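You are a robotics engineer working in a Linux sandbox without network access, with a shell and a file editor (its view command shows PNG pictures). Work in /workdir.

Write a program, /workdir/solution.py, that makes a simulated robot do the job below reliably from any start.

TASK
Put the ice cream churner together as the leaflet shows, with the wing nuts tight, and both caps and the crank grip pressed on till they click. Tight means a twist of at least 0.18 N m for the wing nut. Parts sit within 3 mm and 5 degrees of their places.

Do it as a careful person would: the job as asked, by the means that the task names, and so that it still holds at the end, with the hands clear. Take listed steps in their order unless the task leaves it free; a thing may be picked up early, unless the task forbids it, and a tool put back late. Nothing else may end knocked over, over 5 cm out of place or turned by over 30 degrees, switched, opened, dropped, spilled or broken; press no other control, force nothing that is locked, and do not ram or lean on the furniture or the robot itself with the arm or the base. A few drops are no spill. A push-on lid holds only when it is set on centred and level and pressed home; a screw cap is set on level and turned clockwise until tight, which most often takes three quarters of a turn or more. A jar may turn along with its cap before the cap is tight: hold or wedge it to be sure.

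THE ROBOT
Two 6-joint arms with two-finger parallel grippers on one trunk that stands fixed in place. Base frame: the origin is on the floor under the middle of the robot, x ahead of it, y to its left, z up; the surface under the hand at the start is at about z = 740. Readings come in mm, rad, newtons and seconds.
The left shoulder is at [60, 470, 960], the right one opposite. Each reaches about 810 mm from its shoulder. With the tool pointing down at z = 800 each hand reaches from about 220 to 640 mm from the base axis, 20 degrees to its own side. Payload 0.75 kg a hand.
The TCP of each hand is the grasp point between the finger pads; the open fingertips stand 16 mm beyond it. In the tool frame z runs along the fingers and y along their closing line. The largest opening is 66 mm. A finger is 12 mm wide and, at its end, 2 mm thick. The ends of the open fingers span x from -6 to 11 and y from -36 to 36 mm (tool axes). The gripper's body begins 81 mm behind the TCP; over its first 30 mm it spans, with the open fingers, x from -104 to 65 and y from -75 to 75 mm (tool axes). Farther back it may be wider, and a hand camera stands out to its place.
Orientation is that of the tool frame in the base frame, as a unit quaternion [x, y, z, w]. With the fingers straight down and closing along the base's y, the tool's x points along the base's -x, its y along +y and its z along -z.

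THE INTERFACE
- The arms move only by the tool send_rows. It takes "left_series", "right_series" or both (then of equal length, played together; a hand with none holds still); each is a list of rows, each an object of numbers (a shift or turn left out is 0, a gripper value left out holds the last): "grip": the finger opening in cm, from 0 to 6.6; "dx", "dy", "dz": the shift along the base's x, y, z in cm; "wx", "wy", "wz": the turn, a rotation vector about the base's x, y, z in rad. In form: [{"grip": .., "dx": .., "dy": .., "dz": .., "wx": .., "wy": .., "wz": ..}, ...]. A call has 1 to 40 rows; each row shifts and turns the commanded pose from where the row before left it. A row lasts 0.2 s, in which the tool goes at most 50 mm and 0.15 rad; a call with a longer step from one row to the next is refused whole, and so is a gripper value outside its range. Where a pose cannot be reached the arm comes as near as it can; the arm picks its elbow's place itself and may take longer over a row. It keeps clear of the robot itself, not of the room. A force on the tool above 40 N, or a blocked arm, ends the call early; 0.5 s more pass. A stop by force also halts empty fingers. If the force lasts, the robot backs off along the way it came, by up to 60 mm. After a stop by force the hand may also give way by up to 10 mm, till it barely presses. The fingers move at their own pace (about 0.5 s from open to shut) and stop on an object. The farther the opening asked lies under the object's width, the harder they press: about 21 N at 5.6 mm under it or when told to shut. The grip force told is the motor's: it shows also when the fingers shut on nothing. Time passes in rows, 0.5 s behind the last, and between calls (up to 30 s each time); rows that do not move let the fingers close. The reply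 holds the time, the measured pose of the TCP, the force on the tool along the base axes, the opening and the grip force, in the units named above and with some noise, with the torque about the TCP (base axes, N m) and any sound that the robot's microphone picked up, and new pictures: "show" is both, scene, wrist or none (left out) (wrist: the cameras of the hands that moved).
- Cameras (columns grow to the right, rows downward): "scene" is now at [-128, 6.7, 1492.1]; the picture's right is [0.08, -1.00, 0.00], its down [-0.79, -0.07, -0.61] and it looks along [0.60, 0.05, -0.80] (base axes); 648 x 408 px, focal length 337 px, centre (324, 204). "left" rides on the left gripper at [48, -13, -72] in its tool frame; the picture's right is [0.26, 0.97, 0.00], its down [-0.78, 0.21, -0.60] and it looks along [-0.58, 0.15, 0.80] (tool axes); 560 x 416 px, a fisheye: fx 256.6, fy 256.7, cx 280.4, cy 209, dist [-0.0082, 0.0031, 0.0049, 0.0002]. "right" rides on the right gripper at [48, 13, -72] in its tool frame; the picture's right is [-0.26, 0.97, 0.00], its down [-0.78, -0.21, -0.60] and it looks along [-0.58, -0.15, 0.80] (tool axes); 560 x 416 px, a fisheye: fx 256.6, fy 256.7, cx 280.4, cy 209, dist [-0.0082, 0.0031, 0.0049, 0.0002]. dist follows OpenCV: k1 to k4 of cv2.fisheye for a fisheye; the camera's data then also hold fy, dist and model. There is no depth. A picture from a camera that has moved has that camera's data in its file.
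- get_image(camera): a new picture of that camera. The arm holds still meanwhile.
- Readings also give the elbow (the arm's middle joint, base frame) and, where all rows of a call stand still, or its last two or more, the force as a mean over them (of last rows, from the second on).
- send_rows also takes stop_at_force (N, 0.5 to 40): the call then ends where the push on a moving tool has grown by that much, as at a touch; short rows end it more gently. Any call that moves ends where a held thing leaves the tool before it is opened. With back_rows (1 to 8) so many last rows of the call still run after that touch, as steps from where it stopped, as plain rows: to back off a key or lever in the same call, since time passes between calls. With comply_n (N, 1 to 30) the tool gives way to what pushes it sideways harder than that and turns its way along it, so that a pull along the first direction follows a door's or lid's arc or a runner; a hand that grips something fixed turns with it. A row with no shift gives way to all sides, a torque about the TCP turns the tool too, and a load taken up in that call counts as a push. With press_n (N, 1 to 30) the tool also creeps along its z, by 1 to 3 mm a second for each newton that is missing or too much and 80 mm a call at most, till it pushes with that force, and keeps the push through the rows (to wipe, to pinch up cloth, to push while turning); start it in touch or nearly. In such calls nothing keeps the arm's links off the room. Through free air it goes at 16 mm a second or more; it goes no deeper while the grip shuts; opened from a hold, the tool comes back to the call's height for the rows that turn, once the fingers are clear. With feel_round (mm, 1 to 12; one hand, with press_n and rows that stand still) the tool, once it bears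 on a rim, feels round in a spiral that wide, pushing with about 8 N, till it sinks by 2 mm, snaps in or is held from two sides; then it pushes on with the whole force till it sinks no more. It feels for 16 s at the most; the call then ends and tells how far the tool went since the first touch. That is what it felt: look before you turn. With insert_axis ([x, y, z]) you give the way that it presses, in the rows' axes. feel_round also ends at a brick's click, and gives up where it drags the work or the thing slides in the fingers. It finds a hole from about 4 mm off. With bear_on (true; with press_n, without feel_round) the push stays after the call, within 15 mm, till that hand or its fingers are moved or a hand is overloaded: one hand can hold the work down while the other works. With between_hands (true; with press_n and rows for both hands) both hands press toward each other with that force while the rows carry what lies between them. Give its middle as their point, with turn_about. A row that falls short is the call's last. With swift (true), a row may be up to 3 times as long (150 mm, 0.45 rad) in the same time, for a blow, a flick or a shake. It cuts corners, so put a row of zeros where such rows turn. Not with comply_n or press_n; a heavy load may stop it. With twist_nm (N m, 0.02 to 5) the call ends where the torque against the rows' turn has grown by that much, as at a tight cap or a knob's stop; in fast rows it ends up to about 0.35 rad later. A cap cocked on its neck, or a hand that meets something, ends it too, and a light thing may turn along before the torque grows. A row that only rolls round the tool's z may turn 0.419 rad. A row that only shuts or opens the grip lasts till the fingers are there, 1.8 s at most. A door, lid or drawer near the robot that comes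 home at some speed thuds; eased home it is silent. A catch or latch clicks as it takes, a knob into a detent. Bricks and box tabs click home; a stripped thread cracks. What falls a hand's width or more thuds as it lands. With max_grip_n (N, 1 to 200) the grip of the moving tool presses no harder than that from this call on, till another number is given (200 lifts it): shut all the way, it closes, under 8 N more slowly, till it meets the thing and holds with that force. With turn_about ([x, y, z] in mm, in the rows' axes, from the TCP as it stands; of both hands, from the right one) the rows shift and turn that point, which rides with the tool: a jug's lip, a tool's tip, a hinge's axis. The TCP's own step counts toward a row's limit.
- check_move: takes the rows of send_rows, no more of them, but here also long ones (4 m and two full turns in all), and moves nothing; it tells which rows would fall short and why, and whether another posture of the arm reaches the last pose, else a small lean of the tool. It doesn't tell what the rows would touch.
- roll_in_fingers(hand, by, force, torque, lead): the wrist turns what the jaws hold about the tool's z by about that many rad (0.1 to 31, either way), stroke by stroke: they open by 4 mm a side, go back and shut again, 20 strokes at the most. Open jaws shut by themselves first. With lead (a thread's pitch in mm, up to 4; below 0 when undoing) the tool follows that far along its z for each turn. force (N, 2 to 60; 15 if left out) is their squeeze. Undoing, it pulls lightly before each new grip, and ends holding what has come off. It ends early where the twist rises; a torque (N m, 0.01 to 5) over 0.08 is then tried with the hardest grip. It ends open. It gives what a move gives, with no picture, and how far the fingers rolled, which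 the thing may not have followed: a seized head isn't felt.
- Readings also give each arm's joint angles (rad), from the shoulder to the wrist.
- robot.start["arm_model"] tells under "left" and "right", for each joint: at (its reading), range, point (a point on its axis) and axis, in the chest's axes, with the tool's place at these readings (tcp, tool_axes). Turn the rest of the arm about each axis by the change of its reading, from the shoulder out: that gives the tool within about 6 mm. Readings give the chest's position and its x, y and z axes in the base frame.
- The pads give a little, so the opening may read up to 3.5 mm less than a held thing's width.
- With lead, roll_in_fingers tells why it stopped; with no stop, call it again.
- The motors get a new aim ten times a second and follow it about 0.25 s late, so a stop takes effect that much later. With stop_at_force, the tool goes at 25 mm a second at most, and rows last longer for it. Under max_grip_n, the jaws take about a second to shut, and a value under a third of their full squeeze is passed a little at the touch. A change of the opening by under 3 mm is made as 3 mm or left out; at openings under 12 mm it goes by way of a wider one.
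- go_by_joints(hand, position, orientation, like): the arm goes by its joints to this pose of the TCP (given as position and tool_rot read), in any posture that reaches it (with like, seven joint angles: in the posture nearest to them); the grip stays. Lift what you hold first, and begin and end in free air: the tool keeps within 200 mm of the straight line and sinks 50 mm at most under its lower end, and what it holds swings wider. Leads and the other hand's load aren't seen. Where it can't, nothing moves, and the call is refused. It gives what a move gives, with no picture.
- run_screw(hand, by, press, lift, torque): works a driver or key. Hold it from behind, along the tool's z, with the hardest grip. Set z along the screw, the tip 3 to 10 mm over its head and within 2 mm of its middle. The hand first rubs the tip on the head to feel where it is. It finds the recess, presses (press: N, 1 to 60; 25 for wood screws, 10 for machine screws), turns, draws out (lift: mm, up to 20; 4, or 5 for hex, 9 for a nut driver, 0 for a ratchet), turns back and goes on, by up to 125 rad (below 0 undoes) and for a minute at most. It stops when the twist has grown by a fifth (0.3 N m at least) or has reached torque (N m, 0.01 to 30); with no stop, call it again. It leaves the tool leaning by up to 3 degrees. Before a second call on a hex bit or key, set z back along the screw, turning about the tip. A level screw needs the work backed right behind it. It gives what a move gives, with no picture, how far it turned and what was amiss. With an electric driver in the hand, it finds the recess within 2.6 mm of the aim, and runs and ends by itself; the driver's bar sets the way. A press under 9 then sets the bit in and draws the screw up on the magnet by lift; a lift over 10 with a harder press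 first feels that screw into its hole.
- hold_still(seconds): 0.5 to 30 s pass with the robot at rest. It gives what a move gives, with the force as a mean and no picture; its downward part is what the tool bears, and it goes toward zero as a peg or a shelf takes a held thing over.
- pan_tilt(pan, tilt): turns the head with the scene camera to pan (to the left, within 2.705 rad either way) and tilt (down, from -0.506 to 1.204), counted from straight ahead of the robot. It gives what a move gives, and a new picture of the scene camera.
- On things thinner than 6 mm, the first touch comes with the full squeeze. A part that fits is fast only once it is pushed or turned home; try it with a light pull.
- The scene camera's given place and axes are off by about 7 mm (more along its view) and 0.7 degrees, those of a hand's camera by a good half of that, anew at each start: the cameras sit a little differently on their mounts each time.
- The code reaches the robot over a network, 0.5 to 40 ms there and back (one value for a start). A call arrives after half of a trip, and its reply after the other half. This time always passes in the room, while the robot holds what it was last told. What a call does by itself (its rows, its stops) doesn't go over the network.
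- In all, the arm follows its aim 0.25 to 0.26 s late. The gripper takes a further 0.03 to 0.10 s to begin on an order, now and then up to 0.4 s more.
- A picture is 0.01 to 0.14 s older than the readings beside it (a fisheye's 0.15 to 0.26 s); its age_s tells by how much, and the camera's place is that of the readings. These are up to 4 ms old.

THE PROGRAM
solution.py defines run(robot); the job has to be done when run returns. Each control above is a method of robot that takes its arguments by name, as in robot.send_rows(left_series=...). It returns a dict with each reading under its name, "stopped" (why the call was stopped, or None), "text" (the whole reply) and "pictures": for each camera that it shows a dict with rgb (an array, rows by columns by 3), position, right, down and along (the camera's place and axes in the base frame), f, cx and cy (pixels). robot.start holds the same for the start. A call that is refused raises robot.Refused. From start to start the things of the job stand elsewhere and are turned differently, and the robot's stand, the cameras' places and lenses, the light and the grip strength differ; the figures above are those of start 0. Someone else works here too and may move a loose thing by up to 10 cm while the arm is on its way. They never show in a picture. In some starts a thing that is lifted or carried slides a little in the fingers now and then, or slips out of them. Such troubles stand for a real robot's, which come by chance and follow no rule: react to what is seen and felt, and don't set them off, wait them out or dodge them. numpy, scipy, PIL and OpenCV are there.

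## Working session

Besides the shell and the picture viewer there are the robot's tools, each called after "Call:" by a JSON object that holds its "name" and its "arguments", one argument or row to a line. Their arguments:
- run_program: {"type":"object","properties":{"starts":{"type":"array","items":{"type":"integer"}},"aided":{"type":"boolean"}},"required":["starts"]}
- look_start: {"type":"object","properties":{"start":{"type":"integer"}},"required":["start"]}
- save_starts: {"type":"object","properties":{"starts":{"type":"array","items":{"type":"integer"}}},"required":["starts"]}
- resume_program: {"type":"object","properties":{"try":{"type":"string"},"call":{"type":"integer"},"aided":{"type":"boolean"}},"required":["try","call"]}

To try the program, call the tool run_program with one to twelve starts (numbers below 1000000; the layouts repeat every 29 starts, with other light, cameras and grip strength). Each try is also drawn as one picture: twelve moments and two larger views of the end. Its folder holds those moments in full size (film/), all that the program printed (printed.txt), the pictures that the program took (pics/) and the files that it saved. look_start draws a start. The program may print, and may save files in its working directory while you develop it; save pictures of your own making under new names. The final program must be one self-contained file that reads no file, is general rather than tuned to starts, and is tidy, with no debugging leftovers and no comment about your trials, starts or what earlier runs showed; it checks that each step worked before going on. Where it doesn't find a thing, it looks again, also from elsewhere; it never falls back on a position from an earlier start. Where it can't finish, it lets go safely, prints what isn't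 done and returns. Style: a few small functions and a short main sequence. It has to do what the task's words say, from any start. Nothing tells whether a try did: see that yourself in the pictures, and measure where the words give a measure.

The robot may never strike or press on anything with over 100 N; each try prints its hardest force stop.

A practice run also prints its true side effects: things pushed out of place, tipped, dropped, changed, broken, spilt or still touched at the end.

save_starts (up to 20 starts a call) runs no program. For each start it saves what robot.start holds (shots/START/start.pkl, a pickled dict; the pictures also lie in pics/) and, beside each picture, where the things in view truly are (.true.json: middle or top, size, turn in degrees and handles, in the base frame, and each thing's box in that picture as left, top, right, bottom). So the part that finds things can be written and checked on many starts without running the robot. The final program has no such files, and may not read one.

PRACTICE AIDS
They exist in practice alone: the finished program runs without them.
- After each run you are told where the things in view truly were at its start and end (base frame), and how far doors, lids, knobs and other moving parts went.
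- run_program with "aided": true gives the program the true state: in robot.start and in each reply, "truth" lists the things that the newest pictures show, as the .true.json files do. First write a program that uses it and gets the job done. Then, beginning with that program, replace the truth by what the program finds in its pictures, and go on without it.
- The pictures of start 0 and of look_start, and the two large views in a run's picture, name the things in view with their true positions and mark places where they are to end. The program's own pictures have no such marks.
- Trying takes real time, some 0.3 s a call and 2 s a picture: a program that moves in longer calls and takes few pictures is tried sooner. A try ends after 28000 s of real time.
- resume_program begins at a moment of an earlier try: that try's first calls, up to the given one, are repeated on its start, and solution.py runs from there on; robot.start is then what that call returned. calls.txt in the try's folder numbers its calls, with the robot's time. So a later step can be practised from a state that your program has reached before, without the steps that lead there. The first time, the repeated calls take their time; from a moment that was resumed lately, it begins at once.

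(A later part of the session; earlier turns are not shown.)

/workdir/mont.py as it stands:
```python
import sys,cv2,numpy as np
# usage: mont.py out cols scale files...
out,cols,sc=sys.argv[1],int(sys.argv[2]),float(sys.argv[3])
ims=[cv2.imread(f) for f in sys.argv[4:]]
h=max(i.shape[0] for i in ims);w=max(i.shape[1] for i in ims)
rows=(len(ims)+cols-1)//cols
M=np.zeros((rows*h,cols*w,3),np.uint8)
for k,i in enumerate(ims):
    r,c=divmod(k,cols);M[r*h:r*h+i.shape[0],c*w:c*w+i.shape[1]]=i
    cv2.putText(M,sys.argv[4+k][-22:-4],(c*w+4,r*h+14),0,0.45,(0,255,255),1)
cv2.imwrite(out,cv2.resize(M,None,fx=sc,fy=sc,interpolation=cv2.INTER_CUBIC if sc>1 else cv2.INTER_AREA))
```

Call:
{"name": "run_program", "arguments": {
  "starts": [0],
  "aided": true
}}

```text
start 0: the program ran to its end; ended at 12 s after 6 calls; force stops 0; side effects: none; picture: runs/004_start0/film.png
truly, at the start (base frame, mm): churn tub middle [432.0, 101.0, 823.0], turned -90.0 degrees; cold pack middle [655.0, 193.0, 789.0], turned 162.0 degrees; cold pack middle [770.0, 472.0, 789.0], turned -169.0 degrees; cold pack middle [491.0, 572.0, 789.0], turned -153.0 degrees; cold pack middle [588.0, 169.0, 789.0], turned 170.0 degrees; churn can middle [502.0, 346.0, 797.0], turned -82.0 degrees; churn dasher middle [350.0, 462.0, 826.0], turned 91.0 degrees; churn lid middle [366.0, 297.0, 753.0], turned 64.0 degrees; churn bridge middle [554.0, -147.0, 759.0], turned 25.0 degrees; small gear middle [396.0, -352.0, 750.0], turned -146.0 degrees; large gear middle [589.0, 26.0, 754.0], turned -114.0 degrees; wing nut middle [320.0, -70.0, 746.0], turned 26.0 degrees; wing nut middle [382.0, -83.0, 746.0], turned 90.0 degrees; white shaft cap middle [269.0, -311.0, 748.0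], turned 175.0 degrees; black axle cap middle [537.0, -74.0, 748.0], turned -143.0 degrees; wooden crank grip middle [429.0, -286.0, 749.0], turned 154.0 degrees
truly, at the end (base frame, mm): churn tub middle [432.0, 101.0, 823.0], turned -90.0 degrees; cold pack middle [655.0, 193.0, 789.0], turned 162.0 degrees; cold pack middle [770.0, 472.0, 789.0], turned -169.0 degrees; cold pack middle [491.0, 572.0, 789.0], turned -153.0 degrees; cold pack middle [588.0, 169.0, 789.0], turned 170.0 degrees; churn can middle [502.0, 346.0, 797.0], turned -82.0 degrees; churn dasher middle [350.0, 462.0, 826.0], turned 91.0 degrees; churn lid middle [366.0, 297.0, 753.0], turned 64.0 degrees; churn bridge middle [554.0, -147.0, 759.0], turned 25.0 degrees; small gear middle [396.0, -352.0, 750.0], turned -146.0 degrees; large gear middle [589.0, 26.0, 754.0], turned -114.0 degrees; wing nut middle [320.0, -70.0, 746.0], turned 26.0 degrees; wing nut middle [382.0, -83.0, 746.0], turned 90.0 degrees; white shaft cap middle [269.0, -311.0, 748.0], turned 175.0 degrees; black axle cap middle [537.0, -74.0, 748.0], turned -143.0 degrees; wooden crank grip middle [429.0, -286.0, 749.0], turned 154.0 degrees
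_force: 0.1
left_joint angles: [-0.185, -0.262, 0.0, 1.782, 0.014, 1.632, -0.187]
left_elbow: [39.9, 466.0, 1264.8]
right_position: [532.7, -70.7, 1075.7]
right_tool_rot: [-0.001, 0.953, -0.005, 0.302]
right_wrist_force: [-0.2, -0.3, 1.6]
right_moment: [-0.04, 0.12, -0.03]
right_opening: 65.9
right_grip_force: 0.0
right_joint angles: [0.843, 0.894, 0.0, 0.202, -0.452, 1.611, 0.721]
right_elbow: [240.2, -267.8, 1102.0]
right hand out of reach, approached as far as the arm can: row 1 (row 1: the arm is stretched; short by 39.0 mm and 0.052 rad)
right joints allow a turn about the tool's z of: [2.269, -3.665]
chest position: [0.1, 0.1, 960.1]
chest axes: [[1.0, 0.0, 0.0], [0.0, 1.0, 0.0], [0.0, 0.0, 1.0]]
head pan, tilt: [0.084, 0.92]
go [680, 60, 950] -> t: 10.0
left_position: [333.0, 518.0, 1080.5]
left_tool_rot: [0.001, 1.0, -0.008, -0.003]
left_wrist_force: [1.8, -0.3, -0.6]
left_moment: [0.03, 0.05, 0.03]
left_opening: 65.9
left_grip_force: 0.0
left_joint angles: [-0.185, -0.262, 0.0, 1.782, 0.014, 1.632, -0.187]
left_elbow: [39.9, 466.0, 1264.8]
right_position: [537.2, -67.0, 1069.6]
right_tool_rot: [-0.004, 0.952, -0.004, 0.307]
right_wrist_force: [-1.1, -1.1, 2.2]
right_moment: [-0.05, 0.13, 0.01]
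right_opening: 65.9
right_grip_force: 0.0
right_joint angles: [0.843, 0.906, 0.0, 0.202, -0.456, 1.588, 0.721]
right_elbow: [242.0, -266.0, 1097.9]
right hand out of reach, approached as far as the arm can: row 1 (row 1: the arm is stretched; short by 30.0 mm and 0.035 rad)
right joints allow a turn about the tool's z of: [2.269, -3.665]
chest position: [0.1, 0.1, 960.1]
chest axes: [[1.0, 0.0, 0.0], [0.0, 1.0, 0.0], [0.0, 0.0, 1.0]]
head pan, tilt: [0.084, 0.92]
t: 11.6
left_position: [333.0, 518.0, 1080.6]
left_tool_rot: [0.001, 1.0, -0.008, -0.003]
left_wrist_force: [1.3, -0.3, 0.0]
left_mean force: [2.03, -0.04, -0.5]
left_moment: [0.04, -0.01, 0.03]
left_opening: 65.9
left_grip_force: 0.0
left_joint angles: [-0.185, -0.262, 0.0, 1.782, 0.014, 1.632, -0.187]
left_elbow: [39.9, 466.0, 1264.8]
right_position: [537.1, -66.8, 1069.2]
right_tool_rot: [-0.004, 0.952, -0.004, 0.307]
right_wrist_force: [-0.4, -1.5, 2.2]
right_mean force: [-0.16, -0.98, 2.1]
right_moment: [-0.05, 0.13, 0.03]
right_opening: 65.9
right_grip_force: 0.1
right_joint angles: [0.843, 0.908, 0.0, 0.202, -0.456, 1.588, 0.721]
right_elbow: [242.0, -266.0, 1097.9]
chest position: [0.1, 0.1, 960.1]
chest axes: [[1.0, 0.0, 0.0], [0.0, 1.0, 0.0], [0.0, 0.0, 1.0]]
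head pan, tilt: [0.084, 0.92]
```

```bash
cd /workdir; ls -R runs/004_start0; head -c 3500 runs/004_start0/printed.txt; cat runs/004_start0/calls.txt; python3 mont.py tmp/a.png 2 1.3 runs/004_start0/pics/00[2-5]*right.png
```

```text
runs/004_start0:
calls.txt
film
film.png
pics
printed.txt
solution.py

runs/004_start0/film:
00_0s.png
01_0s.png
02_5s.png
03_5s.png
04_8s.png
05_8s.png
06_9s.png
07_9s.png
08_10s.png
09_10s.png
10_12s.png
11_12s.png

runs/004_start0/pics:
000_left.json
000_left.png
000_right.json
000_right.png
000_scene.json
000_scene.png
002_right.json
002_right.png
002_scene.json
002_scene.png
003_right.json
003_right.png
003_scene.json
003_scene.png
004_right.json
004_right.png
004_scene.json
004_scene.png
005_right.json
005_right.png
005_scene.json
005_scene.png
['Refused', 'start']
[{'name': 'churn tub', 'centre': [432.0, 101.0, 823.0], 'size': [200.0, 156.0, 166.0], 'yaw': -90.0, 'tilt': 0, 'foot_top_z': [740.0, 906.0]}, {'name': 'cold pack', 'centre': [655.0, 193.0, 789.0], 'size': [31.0, 84.0, 99.0], 'yaw': 162.0, 'tilt': 0, 'foot_top_z': [740.0, 839.0]}, {'name': 'cold pack', 'centre': [770.0, 472.0, 789.0], 'size': [31.0, 84.0, 99.0], 'yaw': -169.0, 'tilt': 0, 'foot_top_z': [740.0, 839.0]}, {'name': 'cold pack', 'centre': [491.0, 572.0, 789.0], 'size': [31.0, 84.0, 99.0], 'yaw': -153.0, 'tilt': 0, 'foot_top_z': [740.0, 839.0]}, {'name': 'cold pack', 'centre': [588.0, 169.0, 789.0], 'size': [31.0, 84.0, 99.0], 'yaw': 170.0, 'tilt': 0, 'foot_top_z': [740.0, 839.0]}, {'name': 'churn can', 'centre': [502.0, 346.0, 797.0], 'size': [84.0, 84.0, 115.0], 'yaw': -82.0, 'tilt': 0, 'foot_top_z': [740.0, 855.0]}, {'name': 'churn dasher', 'centre': [350.0, 462.0, 826.0], 'size': [76.0, 76.0, 172.0], 'yaw': 91.0, 'tilt': 0, 'foot_top_z': [740.0, 912.0]}, {'name':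 'churn lid', 'centre': [366.0, 297.0, 753.0], 'size': [88.0, 88.0, 26.0], 'yaw': 64.0, 'tilt': 0, 'foot_top_z': [740.0, 766.0]}, {'name': 'churn bridge', 'centre': [554.0, -147.0, 759.0], 'size': [206.0, 87.0, 38.0], 'yaw': 25.0, 'tilt': 0, 'foot_top_z': [740.0, 778.0]}, {'name': 'small gear', 'centre': [396.0, -352.0, 750.0], 'size': [34.0, 34.0, 20.0], 'yaw': -146.0, 'tilt': 0, 'foot_top_z': [740.0, 760.0]}, {'name': 'large gear', 'centre': [589.0, 26.0, 754.0], 'size': [84.0, 84.0, 28.0], 'yaw': -114.0, 'tilt': 0, 'foot_top_z': [740.0, 768.0]}, {'name': 'wing nut', 'centre': [320.0, -70.0, 746.0], 'size': [34.0, 15.0, 20.0], 'yaw': 26.0, 'tilt': 97, 'foot_top_z': [738.0, 755.0]}, {'name': 'wing nut', 'centre': [382.0, -83.0, 746.0], 'size': [34.0, 15.0, 20.0], 'yaw': 90.0, 'tilt': 97, 'foot_top_z': [738.0, 755.0]}, {'name': 'white shaft cap', 'centre': [269.0, -311.0, 748.0], 'size': [15.0, 15.0, 16.0], 'yaw': 175.0, 'tilt': 0, 'foot_top_z': [740.0, 756.0]}, {'name': 'black axle cap', 'centre': [537.0, -74.0, 748.0], 'size': [18.0, 18.0, 16.0], 'yaw': -143.0, 'tilt': 0, 'foot_top_z': [740.0, 756.0]}, {'name': 'wooden crank grip', 'centre': [429.0, -286.0, 749.0], 'size': [19.0, 19.0, 45.0], 'yaw': 154.0, 'tilt': 90, 'foot_top_z': [740.0, 759.0]}]
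go [330, 520, 1080] -> t: 2.3
left_position: [333.1, 517.8, 1079.7]
left_tool_rot: [0.002, 1.0, -0.008, -0.005]
left_wrist_force: [1.5, -0.8, -0.9]
left_moment: [0.06, -0.09, 0.06]
left_opening: 65.9
left_grip_force: 0.1
left_joint angles: [-0.183, -0.26, 0.0, 1.784, 0.014, 1.632, -0.187]
left_elbow: [41.0, 466.0, 1265.0]
right_position: [337.1, -102.8, 979.0]
right_tool_rot: [-0.002, 1.0, -0.009, -0.006]
right_wrist_force: [-0.1, -0.3, -1.2]
right_moment: [0.03, 0.04, 0.01]
right_opening: 65.9
right_grip_force: 0.1
right_joint angles: [0.925, 0.38, 0.0, 1.316, 0.0, 1.468, 0.92]
right_elbow: [160.0, -337.1, 1216.0]
left joints allow a turn about the tool's z of: [2.793, -3.142]
chest position: [0.1, 0.1, 960.1]
chest axes: [[1.0, 0.0, 0.0], [0.0, 1.0, 0.0], [0.0, 0.0, 1.0]]
head pan, tilt: [0.084, 0.92]
go [330, -520, 1080] -> t: 5.0
left_position: [333.2, 517.8, 1080.1]
left_tool_rot: [0.002, 1.0, -0.008, -0.004]
left_wrist_force: [3.0, 0.3, -1.2]
left_moment: [0.02, -0.02, 0.0]
left_opening: 65.9
left_grip_force: 0.0
left_joint angles: [-0.185, -0.262, 0.0, 1.784, 0.014, 1.632, -0.187]
left_elbow: [39.9, 466.0, 1264.8]
right_position: [330.5, -514.1, 1083.9]
right_tool_rot: [0.002, 1.0, 0.01, -0.1 2.3 s send_rows
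2 5.0 s send_rows
3 8.5 s send_rows
4 9.2 s send_rows
5 10.0 s send_rows
6 11.6 s hold_still
```

View /workdir/runs/004_start0/film.png

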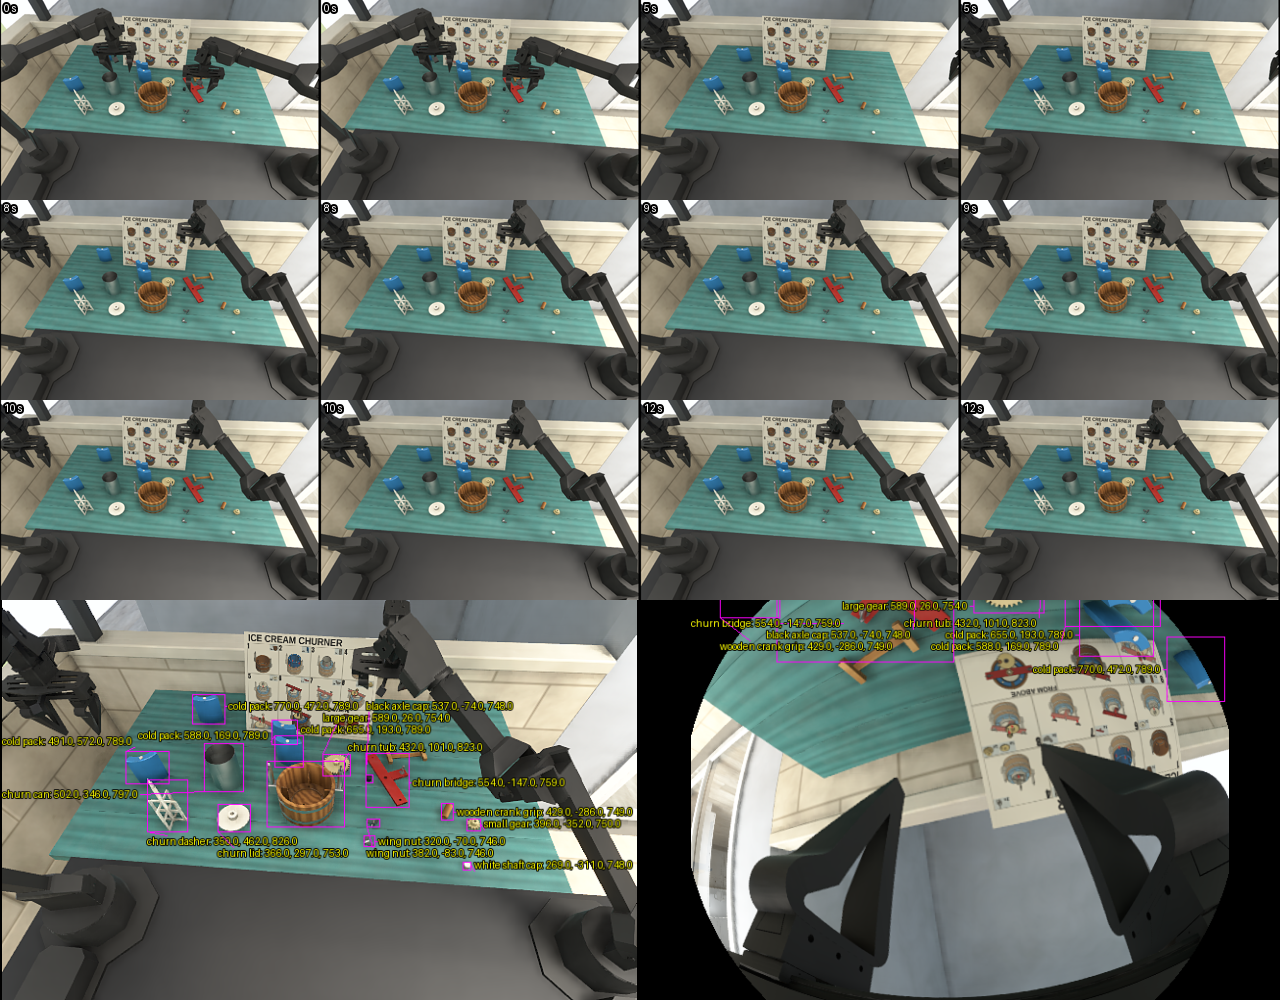

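```bash
cd /workdir; cat > solution.py <<'E'
import numpy as np, pickle, os, sys
from scipy.spatial.transform import Rotation as Rot
DOWN=Rot.from_quat([0,1,0,0])
def run(robot):
    st=robot.start
    print(os.getcwd(), os.path.exists('/workdir/mont.py'), os.cpu_count(), sys.version)
    state={'r':st}
    def pose(h):
        r=state['r'];return np.array(r[h+'_position']),Rot.from_quat(r[h+'_tool_rot'])
    def go(h,p,R,grip=None,show=None,**kw):
        p0,R0=pose(h)
        d=np.array(p)-p0; w=(R*R0.inv()).as_rotvec()
        n=int(max(1,np.ceil(np.linalg.norm(d)/40),np.ceil(np.linalg.norm(w)/0.13)))
        row=dict(dx=d[0]/n/10,dy=d[1]/n/10,dz=d[2]/n/10,wx=w[0]/n,wy=w[1]/n,wz=w[2]/n)
        if grip is not None: row['grip']=grip/10
        a={h+'_series':[row]*n+[{}]*2}
        if show:a['show']=show
        state['r']=r=robot.send_rows(**a,**kw)
        print('go',p,'->',r[h+'_position'],r[h+'_tool_rot'],r['stopped'],[k for k in r if not k.startswith(('left','right'))])
    go('right',[330,-520,1080],DOWN)
    T=lambda yaw,tilt: Rot.from_rotvec([0,0,yaw])*Rot.from_rotvec([0,-tilt,0])*DOWN
    go('left',[600,200,1060],T(0,0.5),show='wrist')
    go('left',[660,200,1030],T(0,0.7),show='wrist')
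    go('left',[670,100,1030],T(-0.4,0.8),show='wrist')
    go('left',[670,60,1000],T(-0.5,0.9),show='wrist')
    go('left',[670,200,950],T(-0.2,0.7),show='wrist')
    go('left',[670,100,950],T(-0.4,0.7),show='wrist')
    go('left',[660,40,900],T(-0.5,0.8),show='wrist')
    go('left',[660,40,1000],T(-0.5,0.8))
    go('left',[400,300,1080],DOWN)
    print(robot.check_move(left_series=[dict(dx=40)]))
E
```

```text
(no output)
```

Call:
{"name": "run_program", "arguments": {
  "starts": [0]
}}

```text
start 0: the program ran to its end; ended at 19 s after 11 calls; force stops 0; side effects: none; picture: runs/005_start0/film.png
truly, at the start (base frame, mm): churn tub middle [432.0, 101.0, 823.0], turned -90.0 degrees; cold pack middle [655.0, 193.0, 789.0], turned 162.0 degrees; cold pack middle [770.0, 472.0, 789.0], turned -169.0 degrees; cold pack middle [491.0, 572.0, 789.0], turned -153.0 degrees; cold pack middle [588.0, 169.0, 789.0], turned 170.0 degrees; churn can middle [502.0, 346.0, 797.0], turned -82.0 degrees; churn dasher middle [350.0, 462.0, 826.0], turned 91.0 degrees; churn lid middle [366.0, 297.0, 753.0], turned 64.0 degrees; churn bridge middle [554.0, -147.0, 759.0], turned 25.0 degrees; small gear middle [396.0, -352.0, 750.0], turned -146.0 degrees; large gear middle [589.0, 26.0, 754.0], turned -114.0 degrees; wing nut middle [320.0, -70.0, 746.0], turned 26.0 degrees; wing nut middle [382.0, -83.0, 746.0], turned 90.0 degrees; white shaft cap middle [269.0, -311.0, 748.0], turned 175.0 degrees; black axle cap middle [537.0, -74.0, 748.0], turned -143.0 degrees; wooden crank grip middle [429.0, -286.0, 749.0], turned 154.0 degrees
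truly, at the end (base frame, mm): churn tub middle [432.0, 101.0, 823.0], turned -90.0 degrees; cold pack middle [655.0, 193.0, 789.0], turned 162.0 degrees; cold pack middle [770.0, 472.0, 789.0], turned -169.0 degrees; cold pack middle [491.0, 572.0, 789.0], turned -153.0 degrees; cold pack middle [588.0, 169.0, 789.0], turned 170.0 degrees; churn can middle [502.0, 346.0, 797.0], turned -82.0 degrees; churn dasher middle [350.0, 462.0, 826.0], turned 91.0 degrees; churn lid middle [366.0, 297.0, 753.0], turned 64.0 degrees; churn bridge middle [554.0, -147.0, 759.0], turned 25.0 degrees; small gear middle [396.0, -352.0, 750.0], turned -146.0 degrees; large gear middle [589.0, 26.0, 754.0], turned -114.0 degrees; wing nut middle [320.0, -70.0, 746.0], turned 26.0 degrees; wing nut middle [382.0, -83.0, 746.0], turned 90.0 degrees; white shaft cap middle [269.0, -311.0, 748.0], turned 175.0 degrees; black axle cap middle [537.0, -74.0, 748.0], turned -143.0 degrees; wooden crank grip middle [429.0, -286.0, 749.0], turned 154.0 degrees
/workdir/runs/005_start0 True 2 3.13.15 (main, Aug  5 2026, 12:25:43) [GCC 15.3.0]
go [330, -520, 1080] -> [331.6, -518.5, 1081.8] [0.002, 1.0, 0.008, -0.002] None ['stopped', 'text', 't', 'chest position', 'chest axes', 'head pan, tilt', 'pictures']
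go [600, 200, 1060] -> [596.5, 197.7, 1053.6] [0.001, 0.971, 0.0, 0.239] None ['stopped', 'text', 't', 'chest position', 'chest axes', 'head pan, tilt', 'pictures']
go [660, 200, 1030] -> [659.8, 199.4, 1032.9] [0.009, 0.939, 0.0, 0.345] None ['stopped', 'text', 't', 'chest position', 'chest axes', 'head pan, tilt', 'pictures']
go [670, 100, 1030] -> [674.0, 114.0, 1014.7] [0.158, 0.912, -0.071, 0.372] None ['stopped', 'text', 't', 'chest position', 'chest axes', 'head pan, tilt', 'pictures']
go [670, 60, 1000] -> [664.9, 57.8, 1008.6] [0.225, 0.869, -0.113, 0.425] None ['stopped', 'text', 't', 'chest position', 'chest axes', 'head pan, tilt', 'pictures']
go [670, 200, 950] -> [673.8, 199.8, 939.9] [0.1, 0.936, -0.03, 0.337] None ['stopped', 'text', 't', 'chest position', 'chest axes', 'head pan, tilt', 'pictures']
go [670, 100, 950] -> [672.5, 101.9, 951.0] [0.177, 0.922, -0.07, 0.337] None ['stopped', 'text', 't', 'chest position', 'chest axes', 'head pan, tilt', 'pictures']
go [660, 40, 900] -> [655.3, 41.3, 905.7] [0.232, 0.89, -0.098, 0.381] None ['stopped', 'text', 't', 'chest position', 'chest axes', 'head pan, tilt', 'pictures']
go [660, 40, 1000] -> [657.1, 40.1, 929.9] [0.23, 0.894, -0.095, 0.373] None ['stopped', 'text', 't', 'chest position', 'chest axes', 'head pan, tilt', 'pictures']
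go [400, 300, 1080] -> [404.7, 296.8, 1103.4] [0.006, 1.0, 0.003, 0.013] None ['stopped', 'text', 't', 'chest position', 'chest axes', 'head pan, tilt', 'pictures']
{'stopped': None, 'text': 'left hand would fall short: row 1 (row 1: the arm is stretched; short by 271.0 mm and 0.0 rad; no clear posture reaches the last pose from here)', 'left hand would fall short': 'row 1 (row 1: the arm is stretched; short by 271.0 mm and 0.0 rad; no clear posture reaches the last pose from here)', 'pictures': {}}
```

```bash
cd /workdir; cat > undist.py <<'E'
import sys,cv2,numpy as np,json
def persp(f,look=None,up=(0,0,1),F=600,W=900,H=700):
    c=json.load(open(f[:-4]+'.json')); im=cv2.imread(f)
    R=np.array([c['right'],c['down'],c['along']]); P=np.array(c['position'])
    a=np.array(look)-P; a/=np.linalg.norm(a); r=np.cross(a,up); r/=np.linalg.norm(r); d=np.cross(a,r)
    u,v=np.meshgrid(np.arange(W)-W/2,np.arange(H)-H/2)
    D=(a+u[...,None]/F*r+v[...,None]/F*d)@R.T
    if 'dist' in c:
        th=np.arctan2(np.hypot(D[...,0],D[...,1]),D[...,2]);k=c['dist']
        td=th*(1+k[0]*th**2+k[1]*th**4+k[2]*th**6+k[3]*th**8); s=td/np.hypot(D[...,0],D[...,1]).clip(1e-9)
        x=c['cx']+c['f']*D[...,0]*s;y=c['cy']+c['fy']*D[...,1]*s
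    else:
        x=c['cx']+c['f']*D[...,0]/D[...,2];y=c['cy']+c['f']*D[...,1]/D[...,2]
    return cv2.remap(im,x.astype('f4'),y.astype('f4'),cv2.INTER_CUBIC)
E
python3 mont.py tmp/a.png 3 1.1 runs/005_start0/pics/00[2-8]*left.png
```

```text
(no output)
```

View /workdir/tmp/a.png

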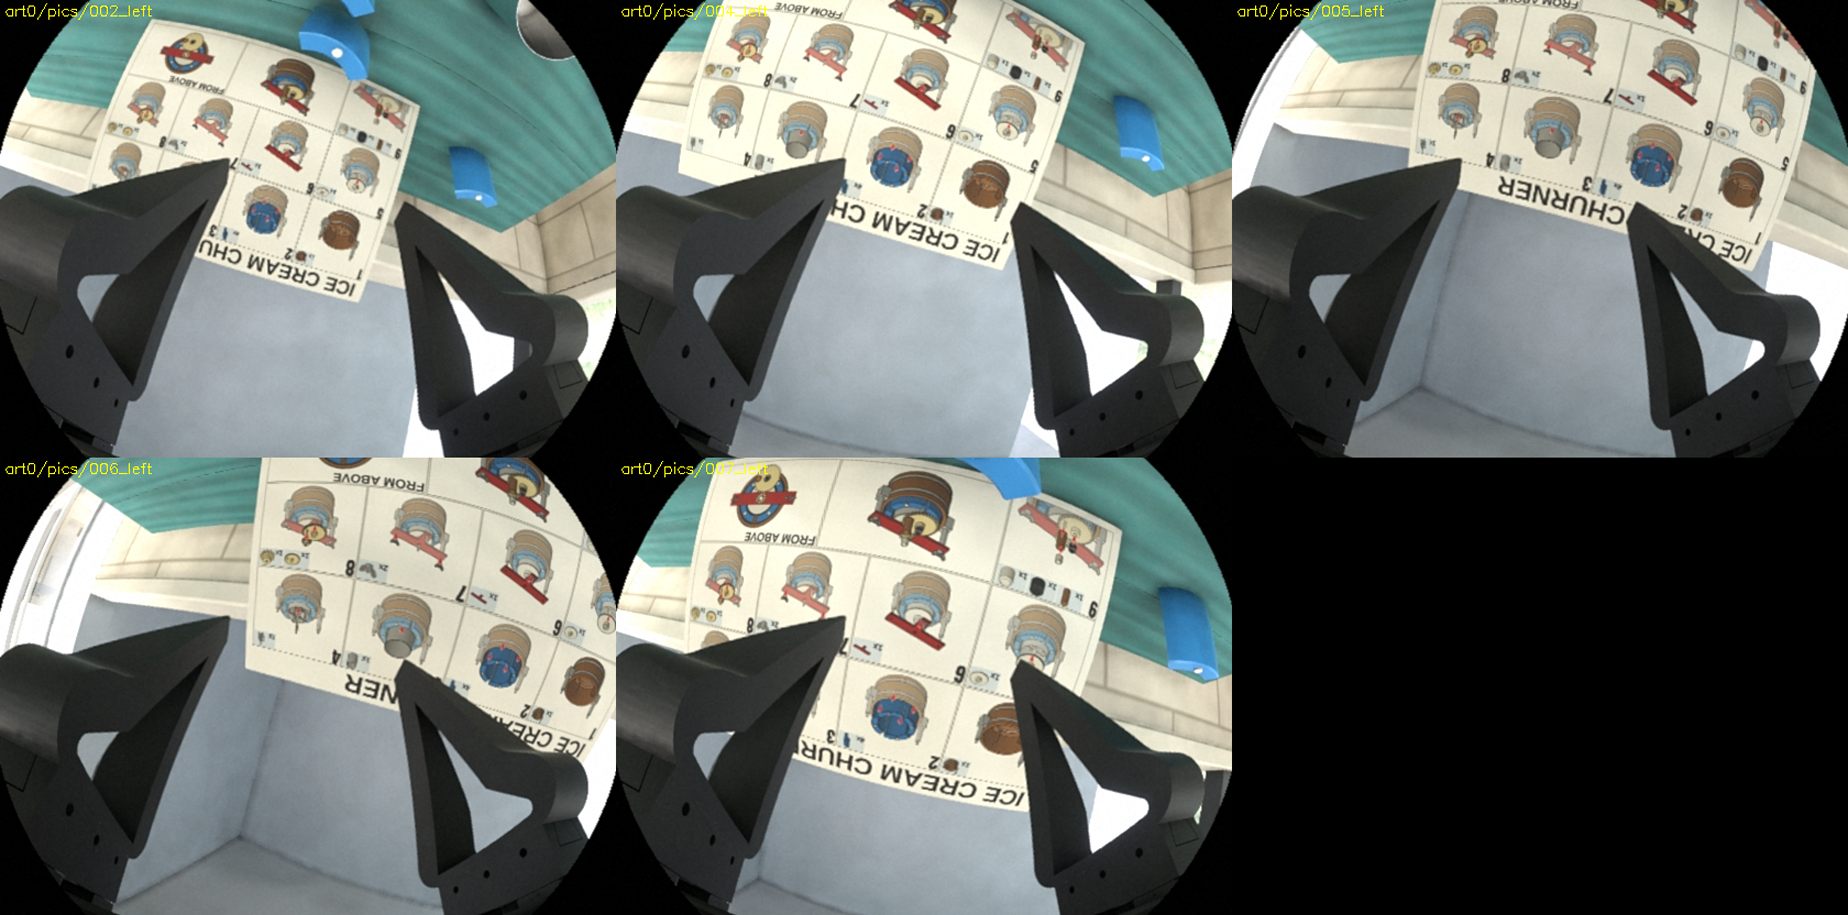

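```bash
cd /workdir; ls runs/005_start0/pics/; python3 - <<'E'
from undist import *
a=persp('runs/005_start0/pics/007_left.png',[740,150,840],F=900,W=1700,H=1100)
cv2.imwrite('tmp/a.png',a)
E
```

```text
000_left.json
000_left.png
000_right.json
000_right.png
000_scene.json
000_scene.png
002_left.json
002_left.png
004_left.json
004_left.png
005_left.json
005_left.png
006_left.json
006_left.png
007_left.json
007_left.png
009_left.json
009_left.png
010_left.json
010_left.png
```

View /workdir/tmp/a.png

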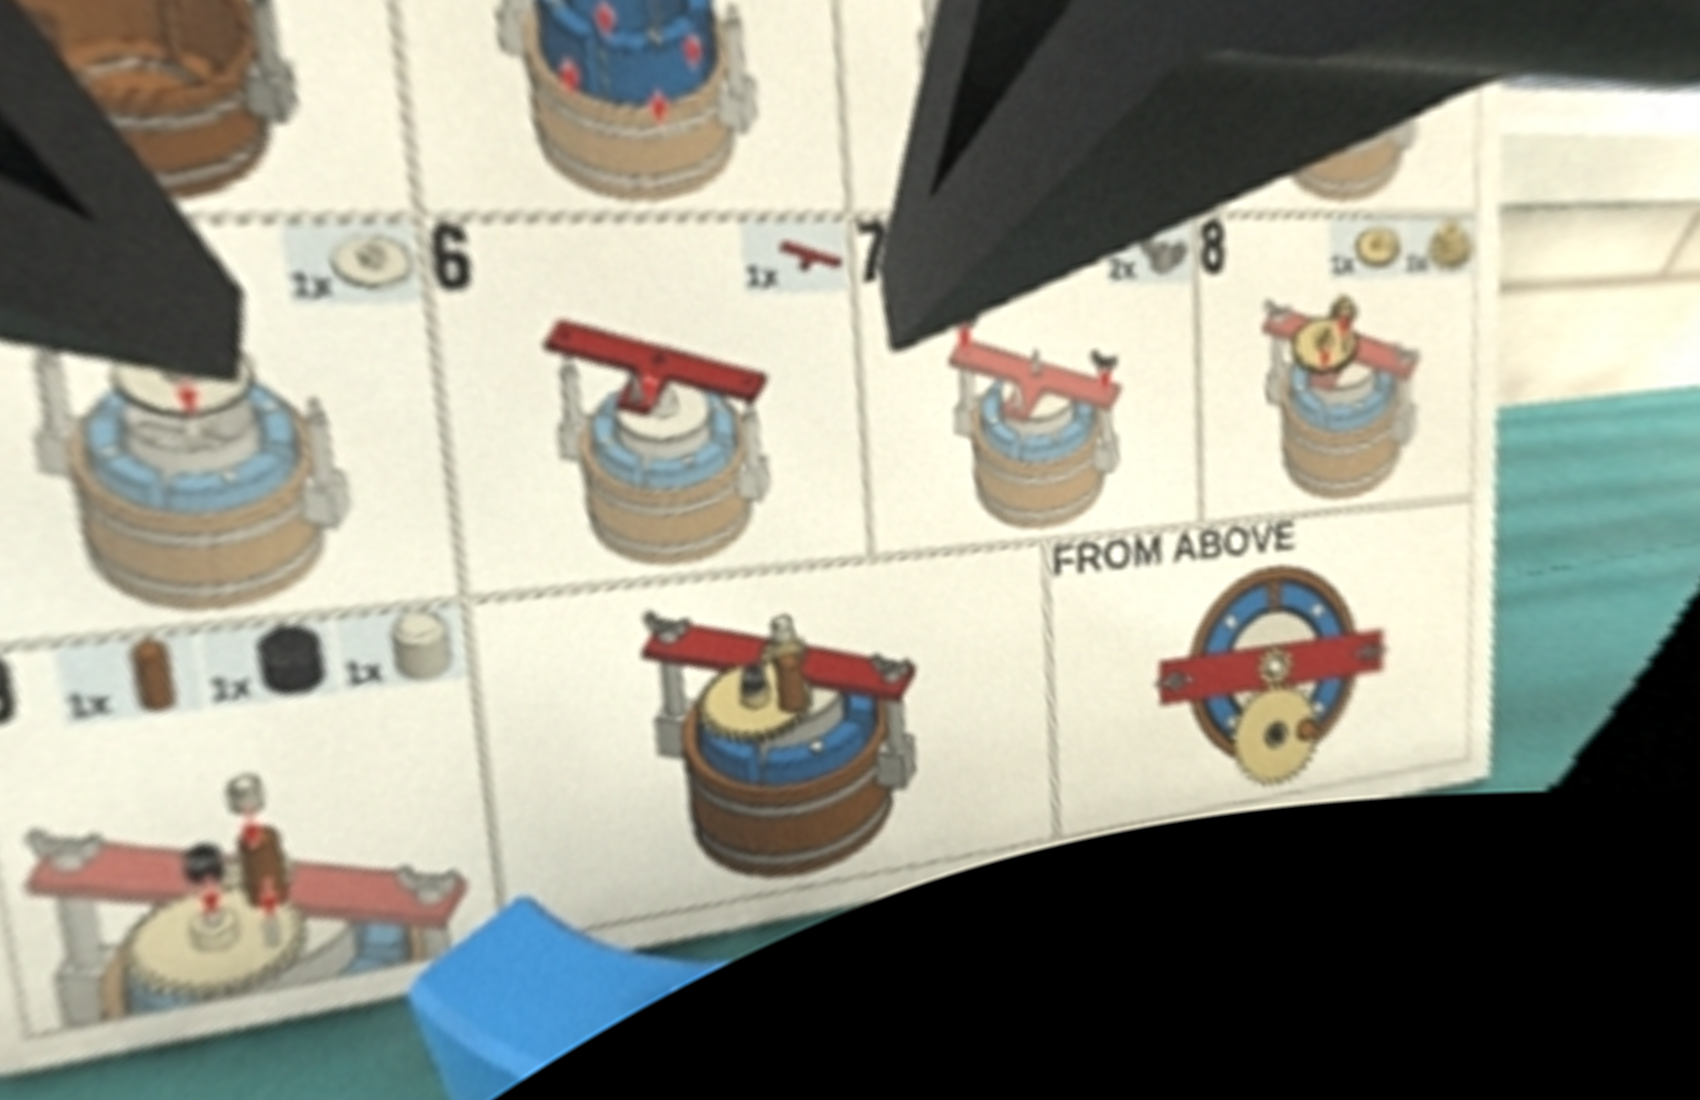

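```bash
cd /workdir; cat > layouts.py <<'E'
import json,collections,numpy as np
def layout(s):
    th={}
    for c in ['scene','left','right']:
        for t in json.load(open(f'/workdir/shots/{s%29}/pics/000_{c}.true.json'))['things']:
            th[(t['name'],tuple(t['centre']))]=t
    return list(th.values())
if __name__=='__main__':
    import cv2
    D=collections.defaultdict(list)
    M=np.full((5*330,6*460,3),255,np.uint8)
    col={'churn tub':(20,80,160),'cold pack':(255,100,0),'churn can':(120,120,120),'churn dasher':(200,0,200),'churn lid':(200,200,0),'churn bridge':(0,0,255),'small gear':(0,180,220),'large gear':(0,180,220),'wing nut':(0,150,0),'white shaft cap':(180,180,180),'black axle cap':(0,0,0),'wooden crank grip':(20,80,160),'wooden rest':(0,255,0)}
    for s in range(29):
        r,c=divmod(s,6); im=M[r*330:r*330+330,c*460:c*460+460]
        P=lambda x,y:(int(230-y*.3),int(310-x*.3))
        cv2.putText(im,str(s),(5,20),0,.7,(0,0,0),2); cv2.rectangle(im,(0,0),(459,329),(0,0,0),1)
        for sy in(470,-470): cv2.circle(im,P(60,sy),int(585*.3),(200,200,200),1)
        for t in layout(s):
            x,y,z=t['centre']; dl=np.hypot(x-60,y-470); dr=np.hypot(x-60,y+470)
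            D[t['name']].append((int(min(dl,dr)),s,'L' if dl<dr else 'R'))
            a=np.radians(t['yaw']); sx,sy=t['size'][:2]
            if t['name']=='wooden crank grip': sx=45
            if t['name']=='churn tub':
                cv2.circle(im,P(x,y),int(78*.3),col[t['name']],2); sy=20
            if sx==sy: cv2.circle(im,P(x,y),max(2,int(sx*.15)),col[t['name']],-1)
            else:
                pts=[P(x+i*sx/2*np.cos(a)-j*sy/2*np.sin(a),y+i*sx/2*np.sin(a)+j*sy/2*np.cos(a)) for i,j in[(1,1),(1,-1),(-1,-1),(-1,1)]]
                cv2.fillPoly(im,[np.array(pts)],col[t['name']])
    cv2.imwrite('tmp/a.png',cv2.resize(M,None,fx=.72,fy=.72,interpolation=cv2.INTER_AREA))
    for n,l in D.items():
        l.sort(reverse=True); print(n,'L:',sum(x[2]=='L' for x in l),'of',len(l),[x for x in l if x[0]>575],'min',l[-1])
E
python3 layouts.py
```

```text
churn tub L: 22 of 29 [(685, 13, 'L'), (681, 20, 'L'), (669, 24, 'L'), (669, 15, 'L'), (663, 25, 'L'), (663, 18, 'L'), (634, 26, 'R'), (602, 2, 'L'), (598, 1, 'L'), (597, 14, 'L'), (596, 28, 'R'), (596, 12, 'L'), (584, 3, 'R')] min (440, 27, 'L')
cold pack L: 113 of 116 [(727, 4, 'L'), (711, 21, 'L'), (710, 0, 'L'), (707, 10, 'L'), (704, 21, 'L'), (685, 20, 'L'), (685, 9, 'R'), (668, 18, 'L'), (665, 19, 'R'), (660, 14, 'L'), (656, 0, 'L'), (655, 2, 'L'), (644, 23, 'L'), (643, 13, 'L'), (640, 15, 'L'), (640, 7, 'L'), (637, 10, 'L'), (635, 4, 'L'), (634, 11, 'L'), (628, 16, 'L'), (626, 25, 'L'), (626, 10, 'L'), (623, 26, 'L'), (620, 6, 'L'), (617, 13, 'L'), (616, 1, 'L'), (615, 16, 'L'), (611, 7, 'L'), (608, 12, 'L'), (607, 0, 'L'), (604, 24, 'L'), (604, 18, 'L'), (603, 1, 'L'), (600, 23, 'L'), (599, 19, 'L'), (599, 14, 'L'), (596, 27, 'L'), (596, 22, 'L'), (590, 17, 'L'), (587, 25, 'L')] min (211, 3, 'L')
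churn can L: 29 of 29 [(582, 21, 'L')] min (242, 11, 'L')
churn dasher L: 26 of 29 [(689, 4, 'R'), (679, 3, 'R'), (657, 6, 'L'), (636, 17, 'L'), (633, 15, 'L'), (617, 9, 'L'), (595, 20, 'L'), (579, 13, 'L')] min (259, 5, 'L')
churn lid L: 28 of 29 [(583, 8, 'L')] min (180, 5, 'L')
churn bridge L: 1 of 29 [(712, 15, 'R'), (685, 18, 'R'), (667, 13, 'R'), (636, 1, 'R'), (629, 7, 'R'), (622, 22, 'R'), (620, 25, 'R'), (613, 21, 'R'), (605, 2, 'R'), (603, 11, 'L'), (596, 20, 'R'), (593, 17, 'R'), (590, 0, 'R'), (583, 8, 'R'), (580, 6, 'R')] min (425, 10, 'R')
small gear L: 4 of 28 [(695, 7, 'L'), (641, 16, 'R'), (625, 5, 'L'), (597, 9, 'R')] min (227, 3, 'R')
large gear L: 3 of 29 [(700, 8, 'L'), (692, 27, 'R'), (690, 0, 'L'), (585, 15, 'R')] min (197, 28, 'R')
wing nut L: 7 of 57 [(697, 11, 'L'), (660, 8, 'R'), (654, 20, 'R'), (648, 7, 'L'), (621, 21, 'R'), (606, 11, 'R'), (588, 24, 'R')] min (231, 5, 'R')
white shaft cap L: 3 of 29 [(693, 23, 'R'), (653, 18, 'R'), (593, 20, 'L'), (593, 16, 'L'), (581, 4, 'R'), (577, 5, 'R')] min (172, 12, 'R')
black axle cap L: 4 of 29 [(619, 0, 'R'), (581, 13, 'L')] min (231, 22, 'R')
wooden crank grip L: 1 of 29 [(693, 21, 'R'), (627, 14, 'R'), (599, 4, 'R'), (581, 1, 'R')] min (179, 16, 'R')
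wooden rest L: 0 of 2 [(677, 17, 'R')] min (512, 12, 'R')
```

View /workdir/tmp/a.png

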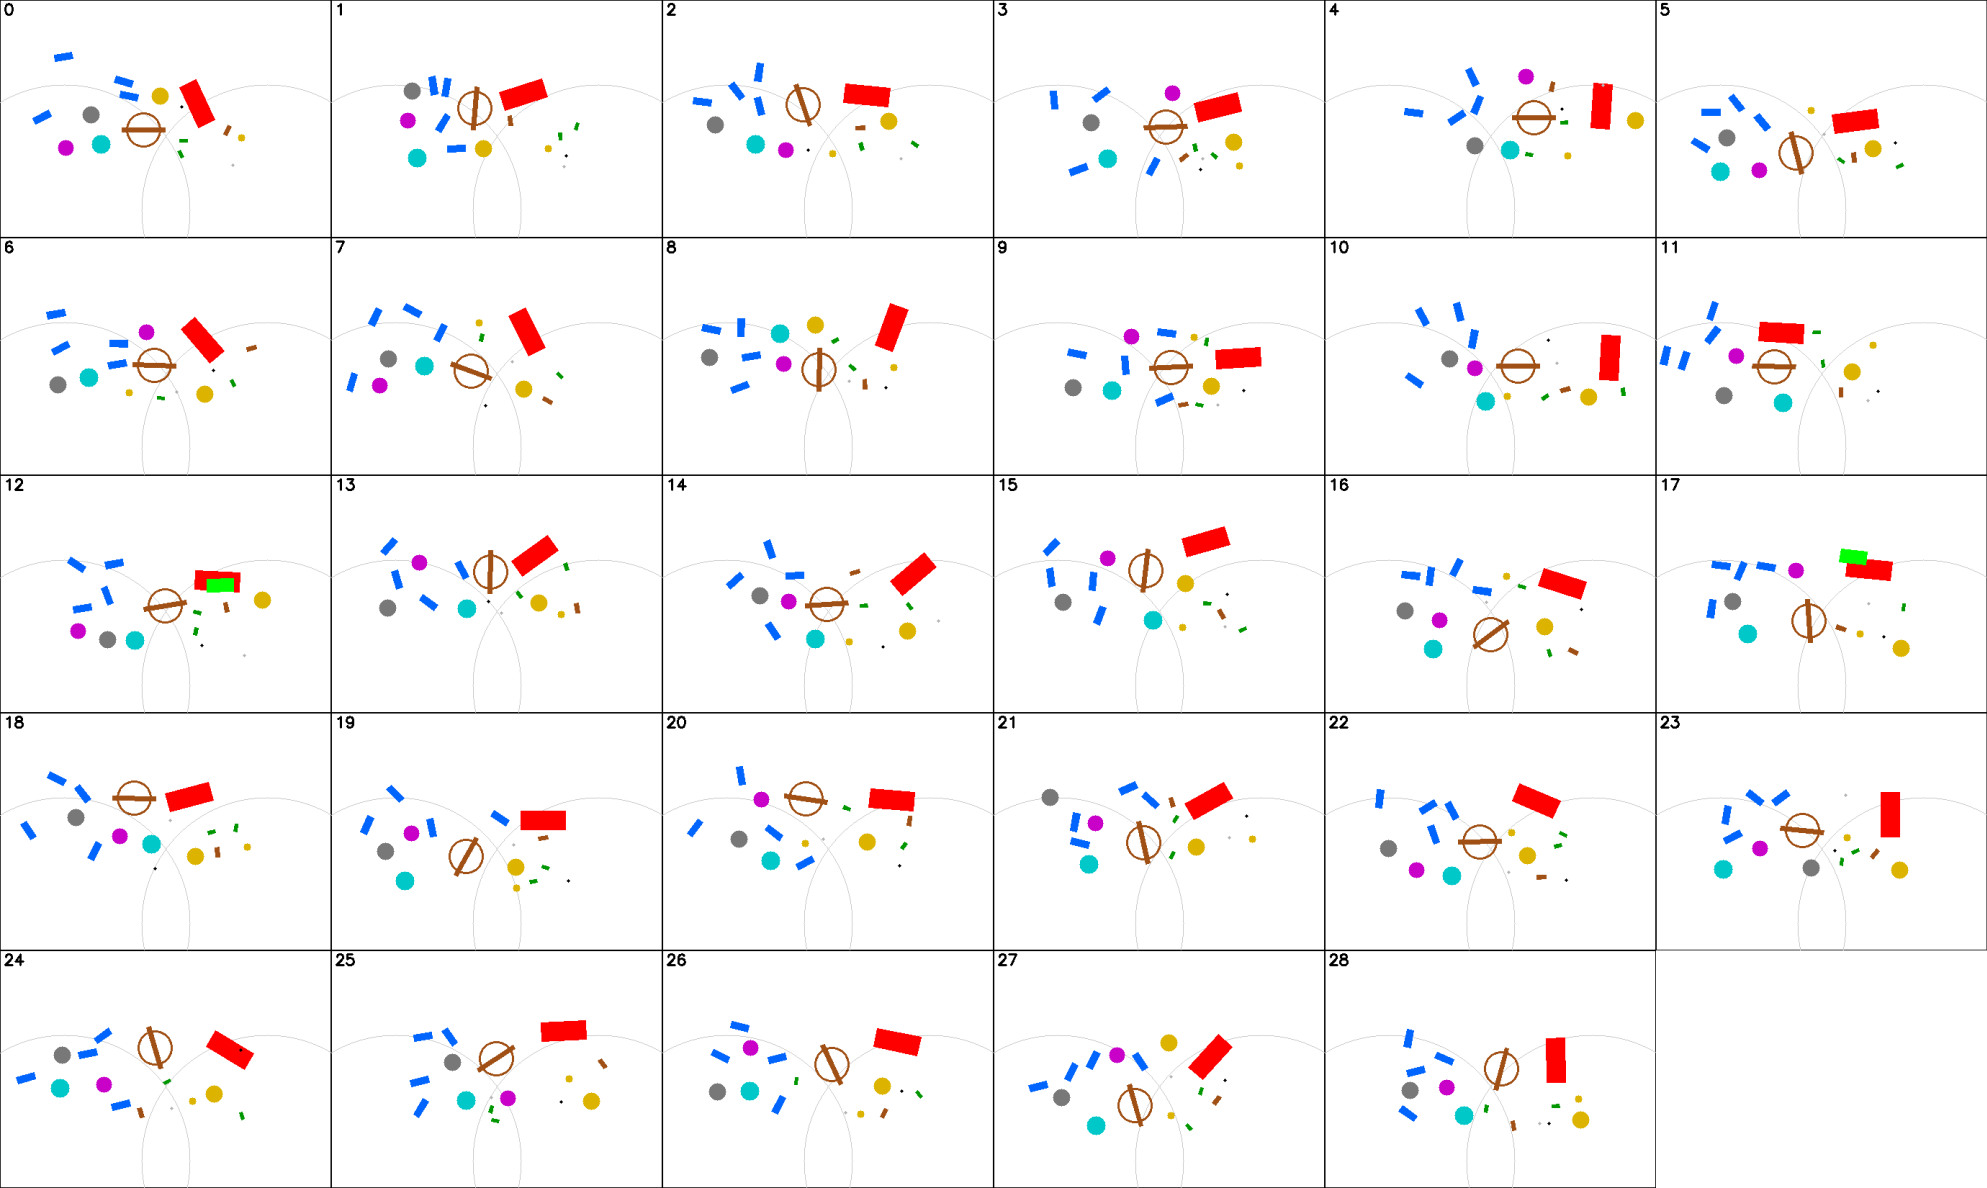

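```bash
cd /workdir; cat > dev.py <<'E'
import numpy as np, pickle, os, sys
from scipy.spatial.transform import Rotation as Rot
np.set_printoptions(precision=2,suppress=True,linewidth=160)
DOWN=Rot.from_quat([0,1,0,0])
SH={'left':np.array([60,470,960.]),'right':np.array([60,-470,960.])}
def T(yaw,tilt=0,roll=0): return Rot.from_rotvec([0,0,yaw])*Rot.from_rotvec([0,-tilt,0])*DOWN*Rot.from_rotvec([0,0,roll])
def az(h,p): return np.arctan2(p[1]-SH[h][1],p[0]-SH[h][0])
class Dev:
    def __init__(s,robot):
        s.robot=robot; s.r=robot.start; s.log=[]
    def pose(s,h): return np.array(s.r[h+'_position']),Rot.from_quat(s.r[h+'_tool_rot'])
    def call(s,name,**kw):
        r=getattr(s.robot,name)(**kw)
        if 'left_position' in r: s.r=r
        s.log.append(r); return r
    def rows(s,h,rows,**kw): return s.call('send_rows',**{h+'_series':rows},**kw)
    def by(s,h,d,w=(0,0,0),grip=None,step=40,rest=1,**kw):
        d=np.array(d,float);w=np.array(w,float)
        n=int(max(1,np.ceil(np.linalg.norm(d)/step),np.ceil(np.linalg.norm(w)/0.13)))
        row=dict(dx=d[0]/n/10,dy=d[1]/n/10,dz=d[2]/n/10,wx=w[0]/n,wy=w[1]/n,wz=w[2]/n)
        if grip is not None: row['grip']=grip/10
        r=s.rows(h,[row]*n+[{}]*rest,**kw)
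        if r['stopped'] or 'short' in r['text']: print('  !',r['stopped'],[l for l in r['text'].split('\n') if 'short' in l])
        return r
    def go(s,h,p,R,grip=None,fix=0,**kw):
        for i in range(fix+1):
            p0,R0=s.pose(h)
            r=s.by(h,np.array(p)-p0,(R*R0.inv()).as_rotvec(),grip,**kw)
        return r
    def err(s,h,p,R):
        p0,R0=s.pose(h); return p0-p,np.degrees((R0*R.inv()).as_rotvec())
    def pic(s,cam):
        return s.call('get_image',camera=cam)
    def save(s,name='log.pkl'): pickle.dump(s.log,open(name,'wb'))
    def extra(s):
        return [l for l in s.r['text'].split('\n') if not l.startswith(('left_','right_','chest','head pan','t: ','left joints allow','right joints allow'))]
E
cat > solution.py <<'E'
import sys; sys.path.insert(0,'/workdir')
from dev import *
def run(robot):
    d=Dev(robot)
    d.go('right',[330,-520,1080],DOWN)
    p=np.array([330,60,960.]); R=T(az('left',p))
    for i in range(4):
        d.go('left',p,R); print('fix',i,*d.err('left',p,R),d.r['left_wrist_force'],d.r['t'])
    r=d.pic('left'); print(r.keys()); print(r['text'])
    for ax in range(3):
        for sg in (1,-1):
            out=[]
            for k in range(8):
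                e=np.zeros(3);e[ax]=sg*1.0
                d.by('left',e); out.append(np.r_[d.err('left',p,R)[0],d.err('left',p,R)[1],d.r['left_wrist_force']])
            print('axis',ax,sg); print(np.array(out))
    for k in range(3):
        d.call('hold_still',seconds=2); print(*d.err('left',p,R))
    d.save()
E
```

```text
(no output)
```

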